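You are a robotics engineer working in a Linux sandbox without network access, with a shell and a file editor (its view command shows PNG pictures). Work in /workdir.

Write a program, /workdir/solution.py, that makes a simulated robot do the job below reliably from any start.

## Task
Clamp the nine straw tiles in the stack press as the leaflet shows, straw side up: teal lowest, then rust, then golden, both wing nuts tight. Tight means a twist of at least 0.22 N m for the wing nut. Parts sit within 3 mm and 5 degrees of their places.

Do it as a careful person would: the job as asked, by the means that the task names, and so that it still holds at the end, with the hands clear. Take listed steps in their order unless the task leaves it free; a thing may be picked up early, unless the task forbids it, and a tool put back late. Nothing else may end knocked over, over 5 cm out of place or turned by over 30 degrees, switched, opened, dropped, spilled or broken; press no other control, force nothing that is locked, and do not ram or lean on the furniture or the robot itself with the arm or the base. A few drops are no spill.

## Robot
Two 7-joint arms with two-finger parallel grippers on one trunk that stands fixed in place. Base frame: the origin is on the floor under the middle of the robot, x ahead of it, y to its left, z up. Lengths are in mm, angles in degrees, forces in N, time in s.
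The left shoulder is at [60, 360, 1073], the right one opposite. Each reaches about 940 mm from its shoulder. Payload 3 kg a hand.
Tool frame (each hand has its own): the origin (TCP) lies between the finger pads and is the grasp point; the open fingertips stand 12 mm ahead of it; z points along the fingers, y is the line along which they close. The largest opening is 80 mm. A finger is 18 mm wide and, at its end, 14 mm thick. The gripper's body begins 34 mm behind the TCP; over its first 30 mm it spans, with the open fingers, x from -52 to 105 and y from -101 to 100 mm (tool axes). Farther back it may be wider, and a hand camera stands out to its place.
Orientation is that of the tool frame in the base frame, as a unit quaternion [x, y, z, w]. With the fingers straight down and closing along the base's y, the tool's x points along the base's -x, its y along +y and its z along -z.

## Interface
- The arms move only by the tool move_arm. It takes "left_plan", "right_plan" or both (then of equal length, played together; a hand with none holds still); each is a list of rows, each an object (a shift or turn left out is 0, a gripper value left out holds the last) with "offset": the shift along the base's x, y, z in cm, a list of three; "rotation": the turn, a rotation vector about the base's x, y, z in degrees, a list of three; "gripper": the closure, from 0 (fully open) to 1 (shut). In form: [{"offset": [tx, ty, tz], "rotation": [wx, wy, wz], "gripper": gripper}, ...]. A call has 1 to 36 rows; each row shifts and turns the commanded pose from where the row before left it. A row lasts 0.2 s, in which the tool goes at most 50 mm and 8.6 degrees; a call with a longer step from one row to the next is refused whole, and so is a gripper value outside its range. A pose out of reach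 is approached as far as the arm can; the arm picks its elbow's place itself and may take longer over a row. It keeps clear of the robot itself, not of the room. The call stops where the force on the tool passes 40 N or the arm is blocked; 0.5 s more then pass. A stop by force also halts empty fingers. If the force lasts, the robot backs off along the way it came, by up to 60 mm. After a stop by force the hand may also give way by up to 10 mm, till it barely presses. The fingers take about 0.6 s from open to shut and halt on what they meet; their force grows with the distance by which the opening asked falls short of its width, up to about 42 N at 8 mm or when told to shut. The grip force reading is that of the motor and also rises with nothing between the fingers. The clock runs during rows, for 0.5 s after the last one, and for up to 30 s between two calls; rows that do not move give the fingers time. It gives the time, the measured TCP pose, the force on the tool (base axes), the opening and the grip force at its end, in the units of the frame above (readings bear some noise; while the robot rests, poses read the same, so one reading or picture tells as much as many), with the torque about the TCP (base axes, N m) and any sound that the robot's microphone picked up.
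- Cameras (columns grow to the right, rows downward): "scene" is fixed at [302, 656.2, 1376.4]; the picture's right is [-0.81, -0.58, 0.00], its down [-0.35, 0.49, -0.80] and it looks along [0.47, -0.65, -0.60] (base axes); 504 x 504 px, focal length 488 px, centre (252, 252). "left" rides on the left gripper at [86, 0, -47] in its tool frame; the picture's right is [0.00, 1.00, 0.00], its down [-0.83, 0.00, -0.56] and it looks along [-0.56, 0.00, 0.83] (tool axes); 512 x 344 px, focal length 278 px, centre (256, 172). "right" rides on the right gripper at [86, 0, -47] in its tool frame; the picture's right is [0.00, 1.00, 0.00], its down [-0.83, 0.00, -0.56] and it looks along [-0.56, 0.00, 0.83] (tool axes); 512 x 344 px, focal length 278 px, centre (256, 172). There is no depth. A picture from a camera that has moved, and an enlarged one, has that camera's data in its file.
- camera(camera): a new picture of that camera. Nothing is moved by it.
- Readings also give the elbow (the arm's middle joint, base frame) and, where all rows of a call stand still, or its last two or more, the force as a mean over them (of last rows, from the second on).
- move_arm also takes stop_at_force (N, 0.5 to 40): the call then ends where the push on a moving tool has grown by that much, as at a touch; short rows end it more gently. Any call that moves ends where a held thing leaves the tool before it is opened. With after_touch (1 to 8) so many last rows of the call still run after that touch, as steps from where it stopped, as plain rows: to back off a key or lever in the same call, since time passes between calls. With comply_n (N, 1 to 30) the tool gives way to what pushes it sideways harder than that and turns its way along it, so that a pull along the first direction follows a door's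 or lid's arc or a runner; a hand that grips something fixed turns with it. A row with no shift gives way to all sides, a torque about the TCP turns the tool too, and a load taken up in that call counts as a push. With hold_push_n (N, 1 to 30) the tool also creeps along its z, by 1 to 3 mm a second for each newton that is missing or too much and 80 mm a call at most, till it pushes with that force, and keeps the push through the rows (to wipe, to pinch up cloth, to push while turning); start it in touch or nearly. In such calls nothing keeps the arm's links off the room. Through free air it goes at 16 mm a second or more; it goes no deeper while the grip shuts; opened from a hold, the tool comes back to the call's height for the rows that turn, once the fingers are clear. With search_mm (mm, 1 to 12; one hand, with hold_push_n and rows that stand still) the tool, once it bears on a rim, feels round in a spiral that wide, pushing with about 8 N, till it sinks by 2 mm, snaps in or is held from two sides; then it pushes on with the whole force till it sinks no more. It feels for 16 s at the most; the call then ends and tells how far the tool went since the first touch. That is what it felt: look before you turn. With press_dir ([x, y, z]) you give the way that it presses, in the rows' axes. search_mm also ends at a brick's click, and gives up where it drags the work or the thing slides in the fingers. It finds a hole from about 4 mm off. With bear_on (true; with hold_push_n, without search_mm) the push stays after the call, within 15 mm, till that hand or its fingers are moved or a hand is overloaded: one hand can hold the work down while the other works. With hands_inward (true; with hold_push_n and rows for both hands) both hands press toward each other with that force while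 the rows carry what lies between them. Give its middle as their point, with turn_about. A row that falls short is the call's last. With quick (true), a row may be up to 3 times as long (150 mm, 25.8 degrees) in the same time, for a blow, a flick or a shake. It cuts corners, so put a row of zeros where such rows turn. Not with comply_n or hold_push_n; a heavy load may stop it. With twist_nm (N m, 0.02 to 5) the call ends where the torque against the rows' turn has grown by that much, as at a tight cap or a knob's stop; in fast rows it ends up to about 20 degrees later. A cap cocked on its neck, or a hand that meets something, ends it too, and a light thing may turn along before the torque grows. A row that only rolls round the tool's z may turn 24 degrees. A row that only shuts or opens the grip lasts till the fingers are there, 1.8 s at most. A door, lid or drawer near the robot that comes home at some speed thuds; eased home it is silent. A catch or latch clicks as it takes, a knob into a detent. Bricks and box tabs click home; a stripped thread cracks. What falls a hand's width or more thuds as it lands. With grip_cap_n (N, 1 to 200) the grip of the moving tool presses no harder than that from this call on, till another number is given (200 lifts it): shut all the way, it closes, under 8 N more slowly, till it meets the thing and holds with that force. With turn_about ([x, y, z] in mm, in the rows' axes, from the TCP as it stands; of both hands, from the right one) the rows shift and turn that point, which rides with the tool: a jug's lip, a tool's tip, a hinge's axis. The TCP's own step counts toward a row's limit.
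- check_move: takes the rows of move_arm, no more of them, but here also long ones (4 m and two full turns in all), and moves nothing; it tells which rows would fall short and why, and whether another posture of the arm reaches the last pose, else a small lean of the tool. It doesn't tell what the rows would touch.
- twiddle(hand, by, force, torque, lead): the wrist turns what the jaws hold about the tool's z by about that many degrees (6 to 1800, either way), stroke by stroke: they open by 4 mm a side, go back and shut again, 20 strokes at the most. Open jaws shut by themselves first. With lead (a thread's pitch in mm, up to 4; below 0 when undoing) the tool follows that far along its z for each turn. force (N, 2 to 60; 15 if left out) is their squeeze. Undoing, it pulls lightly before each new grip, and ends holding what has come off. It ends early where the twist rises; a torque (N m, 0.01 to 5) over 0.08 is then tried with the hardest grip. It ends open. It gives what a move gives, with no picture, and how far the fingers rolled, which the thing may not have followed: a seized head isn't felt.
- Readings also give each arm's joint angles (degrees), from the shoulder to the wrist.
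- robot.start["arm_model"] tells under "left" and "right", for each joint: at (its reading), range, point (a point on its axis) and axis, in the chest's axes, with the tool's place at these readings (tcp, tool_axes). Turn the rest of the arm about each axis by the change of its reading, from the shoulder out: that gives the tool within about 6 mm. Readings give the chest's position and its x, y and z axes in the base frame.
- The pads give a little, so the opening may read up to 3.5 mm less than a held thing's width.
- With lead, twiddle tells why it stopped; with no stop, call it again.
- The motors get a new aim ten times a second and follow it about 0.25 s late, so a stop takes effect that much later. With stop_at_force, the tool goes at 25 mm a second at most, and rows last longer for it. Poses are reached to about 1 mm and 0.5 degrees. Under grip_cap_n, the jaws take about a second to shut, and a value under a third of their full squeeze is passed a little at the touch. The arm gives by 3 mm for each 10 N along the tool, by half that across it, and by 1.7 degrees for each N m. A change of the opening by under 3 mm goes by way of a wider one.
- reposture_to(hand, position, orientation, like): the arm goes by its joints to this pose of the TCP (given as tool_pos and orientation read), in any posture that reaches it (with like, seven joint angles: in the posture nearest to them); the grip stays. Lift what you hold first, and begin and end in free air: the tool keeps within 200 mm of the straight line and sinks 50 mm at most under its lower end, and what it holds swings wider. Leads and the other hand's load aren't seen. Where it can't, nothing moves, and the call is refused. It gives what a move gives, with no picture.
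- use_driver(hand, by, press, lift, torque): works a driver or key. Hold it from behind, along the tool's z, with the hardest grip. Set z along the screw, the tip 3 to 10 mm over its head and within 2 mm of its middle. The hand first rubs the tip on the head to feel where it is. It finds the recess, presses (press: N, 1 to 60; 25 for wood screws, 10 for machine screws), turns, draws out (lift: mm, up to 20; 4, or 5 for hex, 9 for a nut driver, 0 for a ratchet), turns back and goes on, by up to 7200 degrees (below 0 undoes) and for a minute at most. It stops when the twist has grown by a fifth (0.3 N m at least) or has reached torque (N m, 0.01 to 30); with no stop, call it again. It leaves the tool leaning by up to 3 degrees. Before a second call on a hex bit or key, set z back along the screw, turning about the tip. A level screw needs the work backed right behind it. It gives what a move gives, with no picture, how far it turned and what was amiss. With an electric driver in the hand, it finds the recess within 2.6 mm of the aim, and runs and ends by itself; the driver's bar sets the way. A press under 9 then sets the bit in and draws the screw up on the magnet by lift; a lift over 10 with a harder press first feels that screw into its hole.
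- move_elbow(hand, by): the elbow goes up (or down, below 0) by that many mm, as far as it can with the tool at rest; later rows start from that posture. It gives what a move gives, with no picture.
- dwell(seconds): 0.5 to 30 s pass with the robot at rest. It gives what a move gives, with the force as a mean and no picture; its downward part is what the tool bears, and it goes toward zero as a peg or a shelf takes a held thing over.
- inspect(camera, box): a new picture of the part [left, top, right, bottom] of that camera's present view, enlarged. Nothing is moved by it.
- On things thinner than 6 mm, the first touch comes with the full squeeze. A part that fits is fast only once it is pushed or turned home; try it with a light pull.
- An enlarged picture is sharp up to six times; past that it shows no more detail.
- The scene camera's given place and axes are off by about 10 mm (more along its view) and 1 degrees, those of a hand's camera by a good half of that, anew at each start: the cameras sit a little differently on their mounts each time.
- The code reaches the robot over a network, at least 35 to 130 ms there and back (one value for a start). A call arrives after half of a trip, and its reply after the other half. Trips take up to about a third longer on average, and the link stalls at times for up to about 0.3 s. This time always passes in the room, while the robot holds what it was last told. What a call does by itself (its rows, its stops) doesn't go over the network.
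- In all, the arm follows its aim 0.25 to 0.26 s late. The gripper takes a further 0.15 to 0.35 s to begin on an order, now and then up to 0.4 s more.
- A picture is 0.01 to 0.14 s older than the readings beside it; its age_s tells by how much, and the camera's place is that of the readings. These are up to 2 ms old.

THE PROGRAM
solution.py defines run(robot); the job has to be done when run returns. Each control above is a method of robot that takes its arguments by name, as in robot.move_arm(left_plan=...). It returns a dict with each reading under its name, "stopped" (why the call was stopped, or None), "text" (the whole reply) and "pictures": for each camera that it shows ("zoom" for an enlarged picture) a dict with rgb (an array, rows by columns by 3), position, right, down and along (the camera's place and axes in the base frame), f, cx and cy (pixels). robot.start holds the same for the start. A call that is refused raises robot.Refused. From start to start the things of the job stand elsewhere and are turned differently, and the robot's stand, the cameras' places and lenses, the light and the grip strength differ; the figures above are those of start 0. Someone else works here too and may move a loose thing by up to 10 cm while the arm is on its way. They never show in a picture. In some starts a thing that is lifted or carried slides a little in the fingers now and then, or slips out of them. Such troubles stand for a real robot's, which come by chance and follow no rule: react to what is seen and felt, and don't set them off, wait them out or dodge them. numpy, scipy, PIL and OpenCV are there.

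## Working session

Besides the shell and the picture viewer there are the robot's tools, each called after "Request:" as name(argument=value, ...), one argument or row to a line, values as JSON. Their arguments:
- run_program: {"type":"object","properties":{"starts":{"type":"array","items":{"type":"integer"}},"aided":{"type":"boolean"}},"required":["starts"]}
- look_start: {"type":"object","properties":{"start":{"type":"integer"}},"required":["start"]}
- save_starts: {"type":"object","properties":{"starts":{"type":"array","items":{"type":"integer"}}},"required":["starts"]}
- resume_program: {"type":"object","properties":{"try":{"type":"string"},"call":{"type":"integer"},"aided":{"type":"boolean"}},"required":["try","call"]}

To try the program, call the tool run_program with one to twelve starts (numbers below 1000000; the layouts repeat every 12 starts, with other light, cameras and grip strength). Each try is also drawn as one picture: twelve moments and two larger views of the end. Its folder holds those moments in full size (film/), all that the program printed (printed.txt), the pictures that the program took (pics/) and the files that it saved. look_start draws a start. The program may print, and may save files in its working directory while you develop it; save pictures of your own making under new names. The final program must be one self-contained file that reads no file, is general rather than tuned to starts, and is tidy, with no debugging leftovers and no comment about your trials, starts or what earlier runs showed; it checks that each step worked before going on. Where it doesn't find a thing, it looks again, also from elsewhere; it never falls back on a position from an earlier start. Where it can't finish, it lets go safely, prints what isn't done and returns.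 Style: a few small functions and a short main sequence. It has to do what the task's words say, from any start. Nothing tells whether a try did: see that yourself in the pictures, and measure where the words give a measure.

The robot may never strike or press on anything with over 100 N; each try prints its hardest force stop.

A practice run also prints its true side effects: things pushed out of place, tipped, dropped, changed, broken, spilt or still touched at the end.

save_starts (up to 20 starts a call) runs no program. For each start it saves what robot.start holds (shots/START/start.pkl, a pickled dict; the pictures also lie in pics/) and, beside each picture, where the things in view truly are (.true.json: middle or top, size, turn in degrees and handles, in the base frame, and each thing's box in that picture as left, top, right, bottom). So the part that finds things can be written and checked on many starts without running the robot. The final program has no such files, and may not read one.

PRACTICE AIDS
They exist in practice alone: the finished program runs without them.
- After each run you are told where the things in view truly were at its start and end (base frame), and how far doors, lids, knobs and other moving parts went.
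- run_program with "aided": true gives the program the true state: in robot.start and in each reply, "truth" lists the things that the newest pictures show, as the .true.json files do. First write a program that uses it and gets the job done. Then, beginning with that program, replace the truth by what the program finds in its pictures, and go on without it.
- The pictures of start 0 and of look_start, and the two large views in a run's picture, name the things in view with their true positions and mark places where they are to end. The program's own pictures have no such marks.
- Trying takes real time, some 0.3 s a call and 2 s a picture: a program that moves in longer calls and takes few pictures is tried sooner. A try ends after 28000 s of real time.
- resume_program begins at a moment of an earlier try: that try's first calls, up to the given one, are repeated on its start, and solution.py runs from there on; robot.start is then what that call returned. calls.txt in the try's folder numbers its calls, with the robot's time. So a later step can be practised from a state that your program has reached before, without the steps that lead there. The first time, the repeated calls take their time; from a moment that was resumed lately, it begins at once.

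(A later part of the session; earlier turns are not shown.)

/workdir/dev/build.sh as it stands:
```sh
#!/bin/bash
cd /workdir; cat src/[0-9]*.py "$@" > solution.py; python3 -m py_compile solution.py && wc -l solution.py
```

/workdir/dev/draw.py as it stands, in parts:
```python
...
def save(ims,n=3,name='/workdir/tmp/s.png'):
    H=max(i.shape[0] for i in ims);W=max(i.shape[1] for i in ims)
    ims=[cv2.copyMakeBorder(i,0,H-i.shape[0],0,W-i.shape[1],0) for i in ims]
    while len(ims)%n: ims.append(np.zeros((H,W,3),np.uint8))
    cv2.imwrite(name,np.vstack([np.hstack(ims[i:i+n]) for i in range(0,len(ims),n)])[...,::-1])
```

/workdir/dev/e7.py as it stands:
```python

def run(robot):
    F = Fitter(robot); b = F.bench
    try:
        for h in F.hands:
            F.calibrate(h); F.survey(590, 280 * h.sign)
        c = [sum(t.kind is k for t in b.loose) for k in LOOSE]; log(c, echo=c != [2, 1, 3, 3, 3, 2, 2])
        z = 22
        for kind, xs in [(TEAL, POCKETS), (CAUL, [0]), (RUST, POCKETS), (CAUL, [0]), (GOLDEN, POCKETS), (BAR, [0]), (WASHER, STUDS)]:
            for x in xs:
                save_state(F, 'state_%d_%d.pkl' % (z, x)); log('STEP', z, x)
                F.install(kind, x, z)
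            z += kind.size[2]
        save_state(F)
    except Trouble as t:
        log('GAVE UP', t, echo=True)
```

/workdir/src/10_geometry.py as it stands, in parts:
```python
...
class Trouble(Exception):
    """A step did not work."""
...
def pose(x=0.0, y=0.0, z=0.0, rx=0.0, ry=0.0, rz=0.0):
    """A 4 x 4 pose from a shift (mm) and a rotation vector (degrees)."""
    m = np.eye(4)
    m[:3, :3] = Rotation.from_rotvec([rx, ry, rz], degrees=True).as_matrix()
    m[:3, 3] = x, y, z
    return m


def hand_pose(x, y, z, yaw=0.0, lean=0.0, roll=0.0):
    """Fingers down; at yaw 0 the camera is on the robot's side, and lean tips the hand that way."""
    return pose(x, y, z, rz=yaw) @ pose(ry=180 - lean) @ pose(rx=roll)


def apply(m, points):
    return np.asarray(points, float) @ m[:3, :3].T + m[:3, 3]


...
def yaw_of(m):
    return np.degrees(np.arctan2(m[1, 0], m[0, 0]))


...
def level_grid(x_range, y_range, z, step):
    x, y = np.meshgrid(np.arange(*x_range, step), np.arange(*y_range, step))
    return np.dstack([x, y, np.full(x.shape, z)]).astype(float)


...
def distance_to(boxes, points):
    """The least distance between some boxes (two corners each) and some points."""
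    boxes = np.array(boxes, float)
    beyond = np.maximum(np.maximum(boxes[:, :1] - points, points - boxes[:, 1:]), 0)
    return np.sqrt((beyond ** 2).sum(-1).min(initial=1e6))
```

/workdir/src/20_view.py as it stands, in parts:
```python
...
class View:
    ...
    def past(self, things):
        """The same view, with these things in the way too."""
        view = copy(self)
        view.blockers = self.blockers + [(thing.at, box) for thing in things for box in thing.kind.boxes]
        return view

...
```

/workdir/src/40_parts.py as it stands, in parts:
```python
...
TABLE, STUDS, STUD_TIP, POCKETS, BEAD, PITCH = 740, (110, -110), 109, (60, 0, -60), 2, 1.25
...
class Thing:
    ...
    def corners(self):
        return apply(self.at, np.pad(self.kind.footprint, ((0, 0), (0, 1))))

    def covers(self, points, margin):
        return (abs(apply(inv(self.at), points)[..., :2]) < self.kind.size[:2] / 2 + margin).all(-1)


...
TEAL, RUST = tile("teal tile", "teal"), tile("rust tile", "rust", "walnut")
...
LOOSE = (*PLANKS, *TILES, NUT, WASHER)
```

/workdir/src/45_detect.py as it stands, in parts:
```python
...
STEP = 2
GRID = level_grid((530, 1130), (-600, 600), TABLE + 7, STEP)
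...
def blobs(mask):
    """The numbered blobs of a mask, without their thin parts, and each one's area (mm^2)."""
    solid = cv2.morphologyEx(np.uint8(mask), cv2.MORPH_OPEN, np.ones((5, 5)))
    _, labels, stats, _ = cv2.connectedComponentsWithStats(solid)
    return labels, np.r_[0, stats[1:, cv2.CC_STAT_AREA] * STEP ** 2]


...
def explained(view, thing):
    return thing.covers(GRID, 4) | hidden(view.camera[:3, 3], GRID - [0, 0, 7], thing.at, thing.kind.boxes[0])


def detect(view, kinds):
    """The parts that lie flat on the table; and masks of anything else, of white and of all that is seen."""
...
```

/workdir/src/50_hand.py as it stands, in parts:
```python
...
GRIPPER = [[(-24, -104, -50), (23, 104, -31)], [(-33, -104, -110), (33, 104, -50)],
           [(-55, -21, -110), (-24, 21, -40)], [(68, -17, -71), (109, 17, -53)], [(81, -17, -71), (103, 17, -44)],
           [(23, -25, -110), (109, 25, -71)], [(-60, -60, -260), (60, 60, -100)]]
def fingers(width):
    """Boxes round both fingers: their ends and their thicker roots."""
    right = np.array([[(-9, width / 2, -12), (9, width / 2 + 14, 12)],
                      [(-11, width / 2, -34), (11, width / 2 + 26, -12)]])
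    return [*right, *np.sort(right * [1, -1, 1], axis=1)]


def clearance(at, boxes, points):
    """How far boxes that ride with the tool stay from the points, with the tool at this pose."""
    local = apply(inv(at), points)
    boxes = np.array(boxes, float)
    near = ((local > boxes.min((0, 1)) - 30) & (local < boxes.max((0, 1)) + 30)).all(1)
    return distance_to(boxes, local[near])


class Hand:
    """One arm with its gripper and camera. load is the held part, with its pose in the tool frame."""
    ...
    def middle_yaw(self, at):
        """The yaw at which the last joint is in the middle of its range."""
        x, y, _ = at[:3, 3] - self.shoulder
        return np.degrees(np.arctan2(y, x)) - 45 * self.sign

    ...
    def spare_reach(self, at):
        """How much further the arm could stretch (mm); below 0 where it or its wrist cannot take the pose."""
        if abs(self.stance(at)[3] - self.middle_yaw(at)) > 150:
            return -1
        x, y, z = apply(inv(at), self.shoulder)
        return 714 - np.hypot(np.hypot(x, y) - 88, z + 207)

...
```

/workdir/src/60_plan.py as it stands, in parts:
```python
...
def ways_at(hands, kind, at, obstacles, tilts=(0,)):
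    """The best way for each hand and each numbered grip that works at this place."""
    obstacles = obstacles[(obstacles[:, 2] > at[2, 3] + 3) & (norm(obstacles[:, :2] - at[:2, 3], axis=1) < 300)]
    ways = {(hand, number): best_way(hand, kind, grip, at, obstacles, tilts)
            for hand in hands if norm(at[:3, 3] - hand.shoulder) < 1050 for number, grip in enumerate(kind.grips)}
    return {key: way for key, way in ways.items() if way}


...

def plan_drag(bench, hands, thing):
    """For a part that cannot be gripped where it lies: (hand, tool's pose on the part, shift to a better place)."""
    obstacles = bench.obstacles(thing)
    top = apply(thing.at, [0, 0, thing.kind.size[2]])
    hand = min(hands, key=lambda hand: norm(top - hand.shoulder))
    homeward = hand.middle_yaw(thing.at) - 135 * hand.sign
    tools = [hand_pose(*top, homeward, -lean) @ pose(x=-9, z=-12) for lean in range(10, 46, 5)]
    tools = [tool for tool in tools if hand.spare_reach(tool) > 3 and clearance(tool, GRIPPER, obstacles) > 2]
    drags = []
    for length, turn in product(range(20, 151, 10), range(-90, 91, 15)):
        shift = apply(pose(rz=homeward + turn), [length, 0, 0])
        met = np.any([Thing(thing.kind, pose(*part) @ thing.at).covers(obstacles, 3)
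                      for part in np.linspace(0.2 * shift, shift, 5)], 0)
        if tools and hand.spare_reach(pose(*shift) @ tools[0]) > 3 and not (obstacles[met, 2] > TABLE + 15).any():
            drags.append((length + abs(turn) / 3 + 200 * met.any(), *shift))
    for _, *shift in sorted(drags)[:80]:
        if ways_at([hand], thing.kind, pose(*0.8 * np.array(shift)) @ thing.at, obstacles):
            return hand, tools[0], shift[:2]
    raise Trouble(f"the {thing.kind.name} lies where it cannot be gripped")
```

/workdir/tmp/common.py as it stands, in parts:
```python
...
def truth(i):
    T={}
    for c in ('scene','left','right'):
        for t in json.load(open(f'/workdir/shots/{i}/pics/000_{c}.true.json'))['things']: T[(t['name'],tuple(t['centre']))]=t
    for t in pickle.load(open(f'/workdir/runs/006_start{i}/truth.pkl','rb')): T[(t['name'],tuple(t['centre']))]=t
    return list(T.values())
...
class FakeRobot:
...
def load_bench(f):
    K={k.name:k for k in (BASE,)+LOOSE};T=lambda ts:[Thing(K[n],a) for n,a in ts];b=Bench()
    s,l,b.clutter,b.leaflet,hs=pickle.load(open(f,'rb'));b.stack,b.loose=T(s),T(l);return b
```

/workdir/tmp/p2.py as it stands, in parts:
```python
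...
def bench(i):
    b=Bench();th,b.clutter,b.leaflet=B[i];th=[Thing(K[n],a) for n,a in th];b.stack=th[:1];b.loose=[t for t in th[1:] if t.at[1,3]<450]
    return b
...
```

```bash
cd /workdir && cat src/45_detect.py; cat dev/draw.py; ls runs; ls shots
```

```text
# ---------------------------------------------------------------- finding parts

# Surface tints: log(red / green) and log(blue / green), less those of the table.
TINTS = dict(table=(0, 0), shadow=(-0.35, -0.35), teal=(-0.65, 0.35), rust=(0.88, -0.44), straw=(0.44, -0.27),
             walnut=(0.65, -0.33), grey=(0.25, 0.24), brass=(0.46, -1.05))
STEP = 2
GRID = level_grid((530, 1130), (-600, 600), TABLE + 7, STEP)


def label_tints(view, grid):
    """A mask for each tint, as seen from above; and where the view shows anything."""
    def tint_of(colours):
        logs = np.log(colours + 8.0)
        return np.stack([logs[..., 0] - logs[..., 1], logs[..., 2] - logs[..., 1], logs[..., 1]], -1)

    pixels = tint_of(view.rgb[::4, ::4]).reshape(-1, 3)
    green = pixels[(pixels[:, :2] < -0.07).all(1)]
    table = np.median(green[green[:, 2] >= np.median(green[:, 2])], 0) if len(green) else np.zeros(3)
    colours, seen = view.from_above(grid)
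    tint = tint_of(colours) - table
    nearest = norm(tint[..., None, :2] - np.array(list(TINTS.values())), axis=-1).argmin(-1)
    masks = {name: seen & (nearest == k) for k, name in enumerate(TINTS)}
    masks["glare"] = masks["grey"] & (tint[..., 2] > 0.2)
    return masks, seen


def stencil(kind, yaw, step):
    """Masks of a part's footprint and of a band round it, each summing to one."""
    half = int((norm(kind.size[:2]) / 2 + 16) / step)
    body = np.zeros((2 * half + 1,) * 2, np.uint8)
    corners = kind.footprint @ pose(rz=yaw)[:2, :2].T / step + half
    cv2.fillConvexPoly(body, np.rint(corners * 16).astype(np.int32), 1, shift=4)
    distance = cv2.distanceTransform(1 - body, cv2.DIST_L2, 3) * step
    inside, band = np.float32(cv2.erode(body, None)), np.float32((distance > 6) & (distance < 14))
    return inside / inside.sum(), band / band.sum()


def likely_places(kind, filled, crowded):
    """Poses at which the part's footprint is filled with its own tints and has free table round it."""
    every = 2 if kind.size[0] > 100 else 1
    grid, filled, crowded = (np.float32(layer[::every, ::every]) for layer in (GRID, filled, crowded))
    yaws = np.arange(0, 360 / kind.turns, 4 if every > 1 else 15)
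    scores = np.array([cv2.filter2D(filled, -1, inside) - cv2.filter2D(crowded, -1, band)
                       for inside, band in (stencil(kind, yaw, every * STEP) for yaw in yaws)])
    best, turn = scores.max(0), scores.argmax(0)
    while best.max() > 0.55:
        cell = np.unravel_index(best.argmax(), best.shape)
        guess = Thing(kind, pose(*grid[cell][:2], TABLE, rz=yaws[turn[cell]]))
        best[guess.covers(grid, 10)] = 0
        yield guess.at


def blobs(mask):
    """The numbered blobs of a mask, without their thin parts, and each one's area (mm^2)."""
    solid = cv2.morphologyEx(np.uint8(mask), cv2.MORPH_OPEN, np.ones((5, 5)))
    _, labels, stats, _ = cv2.connectedComponentsWithStats(solid)
    return labels, np.r_[0, stats[1:, cv2.CC_STAT_AREA] * STEP ** 2]


def bulky(mask, seen):
    """The blobs that are too large for small parts, or run out of the view."""
    labels, areas = blobs(mask)
    large = areas > 9000
    large[labels[cv2.dilate(np.uint8(~seen), None, borderValue=1) > 0]] = True
    return cv2.dilate(np.uint8(large[labels] & (labels > 0)), None, iterations=2) > 0


def explained(view, thing):
    return thing.covers(GRID, 4) | hidden(view.camera[:3, 3], GRID - [0, 0, 7], thing.at, thing.kind.boxes[0])


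def detect(view, kinds):
    """The parts that lie flat on the table; and masks of anything else, of white and of all that is seen."""
    masks, seen = label_tints(view, GRID)
    other, things = seen & ~masks["table"] & ~masks["shadow"], []
    for kind in kinds:
        own = other & np.any([masks[name] for name in kind.tints], 0)
        if kind.size[0] < 100:
            own &= ~bulky(other, seen)
        filled = own * (1 - 0.3 * masks["glare"] * (kind is not WASHER))
        for guess in likely_places(kind, filled, 0.8 * other + 0.3 * ~seen):
            at, share = fit(kind.outline, guess, [view], (6, 6, 1, 0.1, 0.1, min(20, 800 / kind.size[0])), 9)
            thing = Thing(kind, at)
            if share > 0.5 and view.shows(thing.corners()).all() and at[1, 3] < 480:
                things.append(thing)
                other &= ~explained(view, thing)
    return things, other, masks["glare"], seen


class Bench:
    """What is known of the table: the stack (base first), the loose parts, the leaflet and any clutter."""

    def __init__(self):
        self.stack, self.loose = [], []
        self.clutter, self.leaflet = np.zeros((2, *GRID.shape[:2]), bool)

    def update(self, view):
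        view = view.past(self.stack)
        things, other, white, seen = detect(view, LOOSE)
        for old in self.loose:
            replaced = any(new.covers(old.at[:3, 3], 5) for new in things)
            if not replaced and not seen[old.covers(GRID, 12)].all():
                things.append(old)
                other &= ~explained(view, old)
        self.loose = things
        labels, areas = blobs(other)
        paper = (areas > 9000) & (np.bincount(labels[white], minlength=len(areas)) * STEP ** 2 > 0.4 * areas)
        self.leaflet |= np.maximum.accumulate(paper[labels], axis=1)
        self.clutter[seen] = ((labels > 0) & (GRID[..., 0] > 570))[seen]

    def obstacles(self, but=None):
        """Points on everything that stands on the table; the leaflet leans back from its front edge."""
        heights = np.maximum(np.minimum(2.2 * STEP * self.leaflet.cumsum(1), 275), 55 * self.clutter)[::3, ::3]
        points = np.dstack([GRID[::3, ::3, :2], TABLE + heights])[heights > 0]
        return np.vstack([points] + [apply(thing.at, thing.kind.surface)
                                     for thing in self.stack + self.loose if thing is not but])
def vec(m): return np.r_[m[:3,3],turn_of(m)]
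def draw(view,outline,at,img=None,col=(255,0,255),sc=1):
    img=cv2.resize(view.rgb,None,fx=sc,fy=sc,interpolation=cv2.INTER_CUBIC) if img is None else img
    P,D,A,B=moved(outline,at).transpose(1,0,2);s=view.camera[:3,3]-P
    a,b=(s*A).sum(1),(s*B).sum(1)
    k=np.where((A*B).sum(1)>.9,a*b<0,np.maximum(a,b)>0)&view.shows(P)
    for u,v in (view.project(P[k])+.5)*sc-.5: cv2.circle(img,(int(u*16),int(v*16)),12,col,-1,cv2.LINE_AA,4)
    return img
def save(ims,n=3,name='/workdir/tmp/s.png'):
    H=max(i.shape[0] for i in ims);W=max(i.shape[1] for i in ims)
    ims=[cv2.copyMakeBorder(i,0,H-i.shape[0],0,W-i.shape[1],0) for i in ims]
    while len(ims)%n: ims.append(np.zeros((H,W,3),np.uint8))
    cv2.imwrite(name,np.vstack([np.hstack(ims[i:i+n]) for i in range(0,len(ims),n)])[...,::-1])
002_start0
003_start0
004_start0
005_start0
006_start0
006_start1
006_start10
006_start11
006_start2
006_start3
006_start4
006_start5
006_start6
006_start7
006_start8
006_start9
007_start0
007_start7
008_start0
009_start0
010_start0
010_start6
010_start7
0
1
10
11
2
3
4
5
6
7
8
9
```

View /workdir/start0/pics/000_scene.png

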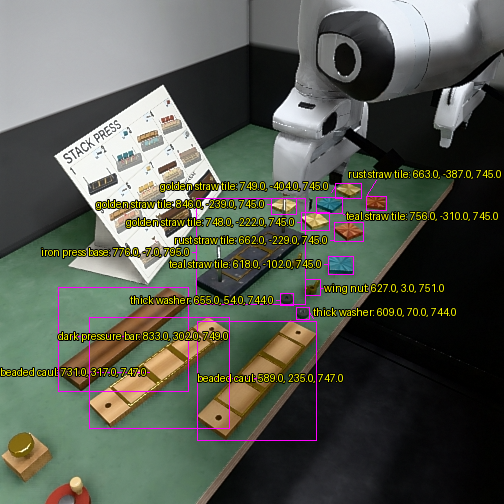

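```bash
cd /workdir && cat > tmp/r2.py <<'E'
exec(open('/workdir/tmp/common.py').read())
b=load_bench('runs/010_start7/state_22_-60.pkl');r=FakeRobot(7);hands=[Hand(r,'left'),Hand(r,'right')]
for t in b.loose: print(t.kind.name,t.at[:3,3],round(yaw_of(t.at)))
thing=[t for t in b.loose if t.kind is TEAL][0]
obstacles=b.obstacles(thing)
top = apply(thing.at, [0, 0, thing.kind.size[2]])
hand = min(hands, key=lambda hand: norm(top - hand.shoulder))
homeward = hand.middle_yaw(thing.at) - 135 * hand.sign
print(hand.side,homeward,hand.middle_yaw(thing.at))
for lean in range(10,46,5):
  for x in (9,-9):
    tool=hand_pose(*top, homeward, -lean) @ pose(x=x, z=-12)
    loc=apply(inv(tool),obstacles)
    print(lean,x,round(hand.spare_reach(tool)),[round(distance_to([g],loc),1) for g in GRIPPER],apply(tool,[[9,0,12],[-9,0,12]])[:,2])
img=np.uint8(np.dstack([b.clutter*255,b.leaflet*255,b.leaflet*0]))
for t in b.loose+b.stack:
    c=(t.corners()[:,:2]-GRID[0,0,:2])/STEP
    cv2.polylines(img,[np.int32(c)],True,(255,255,255))
save([cv2.resize(img.transpose(1,0,2)[::-1,::-1],None,fx=1.5,fy=1.5)],1)
E
python3 tmp/r2.py
```

```text
teal tile [ 924.08 -362.97  739.78] 69
rust tile [ 828.18 -347.89  739.91] 72
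rust tile [ 745.62 -203.55  739.84] 11
rust tile [ 664.92 -391.92  739.92] 21
golden tile [ 825.37 -251.31  739.93] 3
golden tile [ 592.83 -217.95  739.6 ] 86
golden tile [ 735.88 -390.03  739.85] 0
wing nut [638.03 -39.55 739.95] 79
wing nut [ 597.02 -100.14  740.02] 111
washer [651.7   26.21 739.97] 0
washer [603.6   67.18 739.96] 0
caul [742.54 343.02 738.77] 88
caul [649.37 301.25 739.19] 96
pressure bar [906.98 297.48 738.14] 105
right 179.79624775030481 44.7962477503048
10 9 -44 [np.float64(0.0), np.float64(0.0), np.float64(45.2), np.float64(6.8), np.float64(7.5), np.float64(8.6), np.float64(14.6)] [752.9  749.78]
10 -9 -27 [np.float64(0.0), np.float64(0.0), np.float64(40.0), np.float64(16.6), np.float64(16.7), np.float64(16.3), np.float64(24.2)] [749.78 746.65]
15 9 -29 [np.float64(0.0), np.float64(0.0), np.float64(39.5), np.float64(13.8), np.float64(14.5), np.float64(14.1), np.float64(21.0)] [754.43 749.78]
15 -9 -13 [np.float64(0.0), np.float64(0.0), np.float64(33.5), np.float64(21.1), np.float64(20.9), np.float64(22.7), np.float64(30.0)] [749.78 745.12]
20 9 -15 [np.float64(0.0), np.float64(0.0), np.float64(33.8), np.float64(19.5), np.float64(19.2), np.float64(21.5), np.float64(28.0)] [755.93 749.78]
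20 -9 0 [np.float64(0.0), np.float64(0.0), np.float64(26.8), np.float64(27.6), np.float64(27.0), np.float64(29.6), np.float64(36.1)] [749.78 743.62]
25 9 -4 [np.float64(0.0), np.float64(0.0), np.float64(28.0), np.float64(26.9), np.float64(25.9), np.float64(29.3), np.float64(35.4)] [757.38 749.78]
25 -9 10 [np.float64(0.0), np.float64(0.9), np.float64(19.9), np.float64(34.2), np.float64(33.1), np.float64(36.7), np.float64(42.8)] [749.78 742.17]
30 9 6 [np.float64(0.0), np.float64(0.0), np.float64(22.1), np.float64(34.2), np.float64(32.2), np.float64(37.3), np.float64(41.9)] [758.78 749.78]
30 -9 19 [np.float64(0.0), np.float64(1.6), np.float64(12.9), np.float64(40.8), np.float64(38.9), np.float64(43.6), np.float64(47.4)] [749.78 740.78]
35 9 14 [np.float64(0.0), np.float64(0.0), np.float64(16.1), np.float64(41.6), np.float64(38.9), np.float64(44.6), np.float64(47.9)] [760.1  749.78]
35 -9 25 [np.float64(0.0), np.float64(1.9), np.float64(5.8), np.float64(47.3), np.float64(44.6), np.float64(49.7), np.float64(52.0)] [749.78 739.45]
40 9 20 [np.float64(0.0), np.float64(0.9), np.float64(10.1), np.float64(49.0), np.float64(45.9), np.float64(51.9), np.float64(52.9)] [761.35 749.78]
40 -9 29 [np.float64(0.0), np.float64(1.6), np.float64(0.0), np.float64(53.7), np.float64(50.4), np.float64(56.7), np.float64(41.3)] [749.78 738.21]
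45 9 23 [np.float64(0.0), np.float64(1.6), np.float64(4.1), np.float64(55.7), np.float64(52.1), np.float64(59.6), np.float64(43.0)] [762.5  749.78]
45 -9 31 [np.float64(0.0), np.float64(1.6), np.float64(0.0), np.float64(59.4), np.float64(55.4), np.float64(63.8), np.float64(30.4)] [749.78 737.05]
```

View /workdir/tmp/s.png

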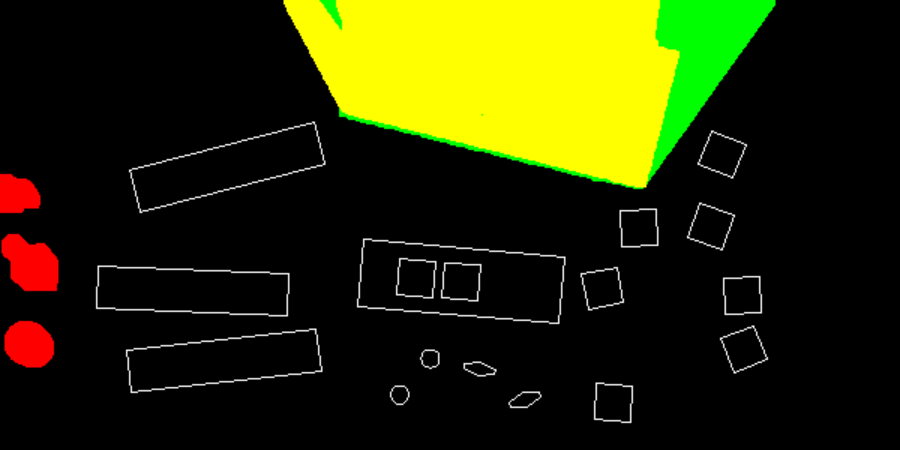

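```bash
cd /workdir && python3 - <<'E'
import re
p='src/45_detect.py';s=open(p).read()
old=s[s.index('class Bench:'):]
new='''def leaflet_face(mask):
    """Points on the leaflet, which leans back from the straight front edge of its blob."""
    front = GRID[np.arange(len(mask)), mask.argmax(1)][mask.any(1)]
    if not len(front):
        return front

    def edge_at(yaw):
        local = apply(pose(rz=-yaw), front)
        return local[abs(local[:, 0] - np.percentile(local[:, 0], 10)) < 5]

    yaw = max(range(-40, 41), key=lambda yaw: len(edge_at(yaw)))
    (x, low, _), (_, high, _) = edge_at(yaw).min(0), edge_at(yaw).max(0)
    face = level_grid((x, x + 200), (low - 3, high + 6), TABLE, 4).reshape(-1, 3)
    face[:, 2] += np.minimum(2.2 * (face[:, 0] - x) + 4, 275)
    return apply(pose(rz=yaw), face)


class Bench:
    """What is known of the table: the stack (base first), the loose parts, the leaflet and any clutter."""

    def __init__(self):
        self.stack, self.loose = [], []
        self.clutter, self.leaflet = np.zeros((2, *GRID.shape[:2]), bool)

    def update(self, view):
        view = view.past(self.stack)
        things, other, white, seen = detect(view, LOOSE)
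        for old in self.loose:
            replaced = any(new.covers(old.at[:3, 3], 5) for new in things)
            if not replaced and not seen[old.covers(GRID, 12)].all():
                things.append(old)
                other &= ~explained(view, old)
        self.loose = things
        labels, areas = blobs(other)
        paper = (areas > 9000) & (np.bincount(labels[white], minlength=len(areas)) * STEP ** 2 > 0.4 * areas)
        self.leaflet |= np.maximum.accumulate(paper[labels], axis=1)
        self.clutter[seen] = ((labels > 0) & (GRID[..., 0] > 570))[seen]

    def obstacles(self, but=None):
        """Points on everything that stands on the table."""
        clutter = GRID[::3, ::3][(self.clutter & ~self.leaflet)[::3, ::3]] + [0, 0, 48]
        return np.vstack([clutter, leaflet_face(self.leaflet)]
                         + [apply(thing.at, thing.kind.surface) for thing in self.stack + self.loose if thing is not but])
'''
open(p,'w').write(s.replace(old,new))
p='src/60_plan.py';s=open(p).read()
old=s[s.index('def plan_drag'):]
new='''def plan_drag(bench, hands, thing):
    """For a part that cannot be gripped where it lies: (hand, tool's pose on the part, shift to a better place)."""
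    obstacles, (length, _, height) = bench.obstacles(thing), thing.kind.size
    hand = min(hands, key=lambda hand: norm(thing.at[:3, 3] - hand.shoulder))
    homeward = hand.middle_yaw(thing.at) - 135 * hand.sign

    def fits(tool):
        return hand.spare_reach(tool) > 3 and clearance(tool, GRIPPER + fingers(10), obstacles) > 4

    stances = sorted(product((0, -0.2, 0.2), range(-60, 61, 10), range(10, 46, 5)),
                     key=lambda stance: np.abs(stance) @ (100, 0.5, 1))
    tools = (hand_pose(*apply(thing.at, [along * length, 0, height]), homeward + turn, -lean) @ pose(x=9, z=-12)
             for along, turn, lean in stances)
    drags = []
    for distance, turn in product(range(20, 151, 10), range(-90, 91, 15)):
        shift = apply(pose(rz=homeward + turn), [distance, 0, 0])
        met = np.any([Thing(thing.kind, pose(*part) @ thing.at).covers(obstacles, 3)
                      for part in np.linspace(0.2 * shift, shift, 5)], 0)
        if not (obstacles[met, 2] > TABLE + 20).any():
            drags.append((distance + abs(turn) / 3 + 200 * met.any(), *shift))
    shifts = (np.array(shift) for _, *shift in sorted(drags))
    shifts = (shift for shift in shifts if ways_at([hand], thing.kind, pose(*0.8 * shift) @ thing.at, obstacles))
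    for shift, tool in product(islice(shifts, 5), islice(filter(fits, tools), 20)):
        if all(fits(pose(*part) @ tool) for part in np.linspace(0.25 * shift, shift, 4)):
            return hand, tool, shift[:2]
    raise Trouble(f"the {thing.kind.name} lies where it cannot be gripped")
'''
open(p,'w').write(s.replace(old,new))
E
cat >> tmp/r1.py <<'E'
t0=time.time();f=leaflet_face(b.leaflet);print(len(f),time.time()-t0,f[0],f[-50])
print([ (t['centre'],t['size'],t.get('turn')) for t in truth(7) if 'leaf' in t['name']][:1])
E
python3 tmp/r1.py
```

```text
right [ 921.05 -371.82  764.77  189.8   -35.     -0.  ] [-34.71 -19.88] 5.628048658370972 [[ 935.1  -369.4   760.1 ]
 [ 920.57 -371.91  749.78]]
left [ 910.06  297.25  770.82 -184.23  -25.     -0.  ] [-29.92   2.21] 1.3171913623809814 [[923.26 296.27 763.75]
 [906.99 297.47 756.14]]
5300 0.01364588737487793 [ 871.67 -257.51  744.  ] [973.27 150.01 744.  ]
[]
```

```bash
cd /workdir && python3 - <<'E'
p='src/60_plan.py';s=open(p).read()
s=s.replace("""    shifts = (shift for shift in shifts if ways_at([hand], thing.kind, pose(*0.8 * shift) @ thing.at, obstacles))
""","""    shifts = (shift for shift in shifts
              if all(ways_at([hand], thing.kind, pose(*share * shift) @ thing.at, obstacles) for share in (1, 0.6)))
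""")
open(p,'w').write(s)
E
python3 tmp/r1.py; dev/build.sh dev/hooks.py dev/e7.py
```

```text
right [ 921.05 -371.82  764.77  189.8   -35.     -0.  ] [-43.39 -24.85] 8.884019374847412 [[ 935.1  -369.4   760.1 ]
 [ 920.57 -371.91  749.78]]
left [ 910.06  297.25  770.82 -184.23  -25.     -0.  ] [-39.89   2.95] 1.3611431121826172 [[923.26 296.27 763.75]
 [906.99 297.47 756.14]]
5300 0.013272762298583984 [ 871.67 -257.51  744.  ] [973.27 150.01 744.  ]
[]
979 solution.py
```

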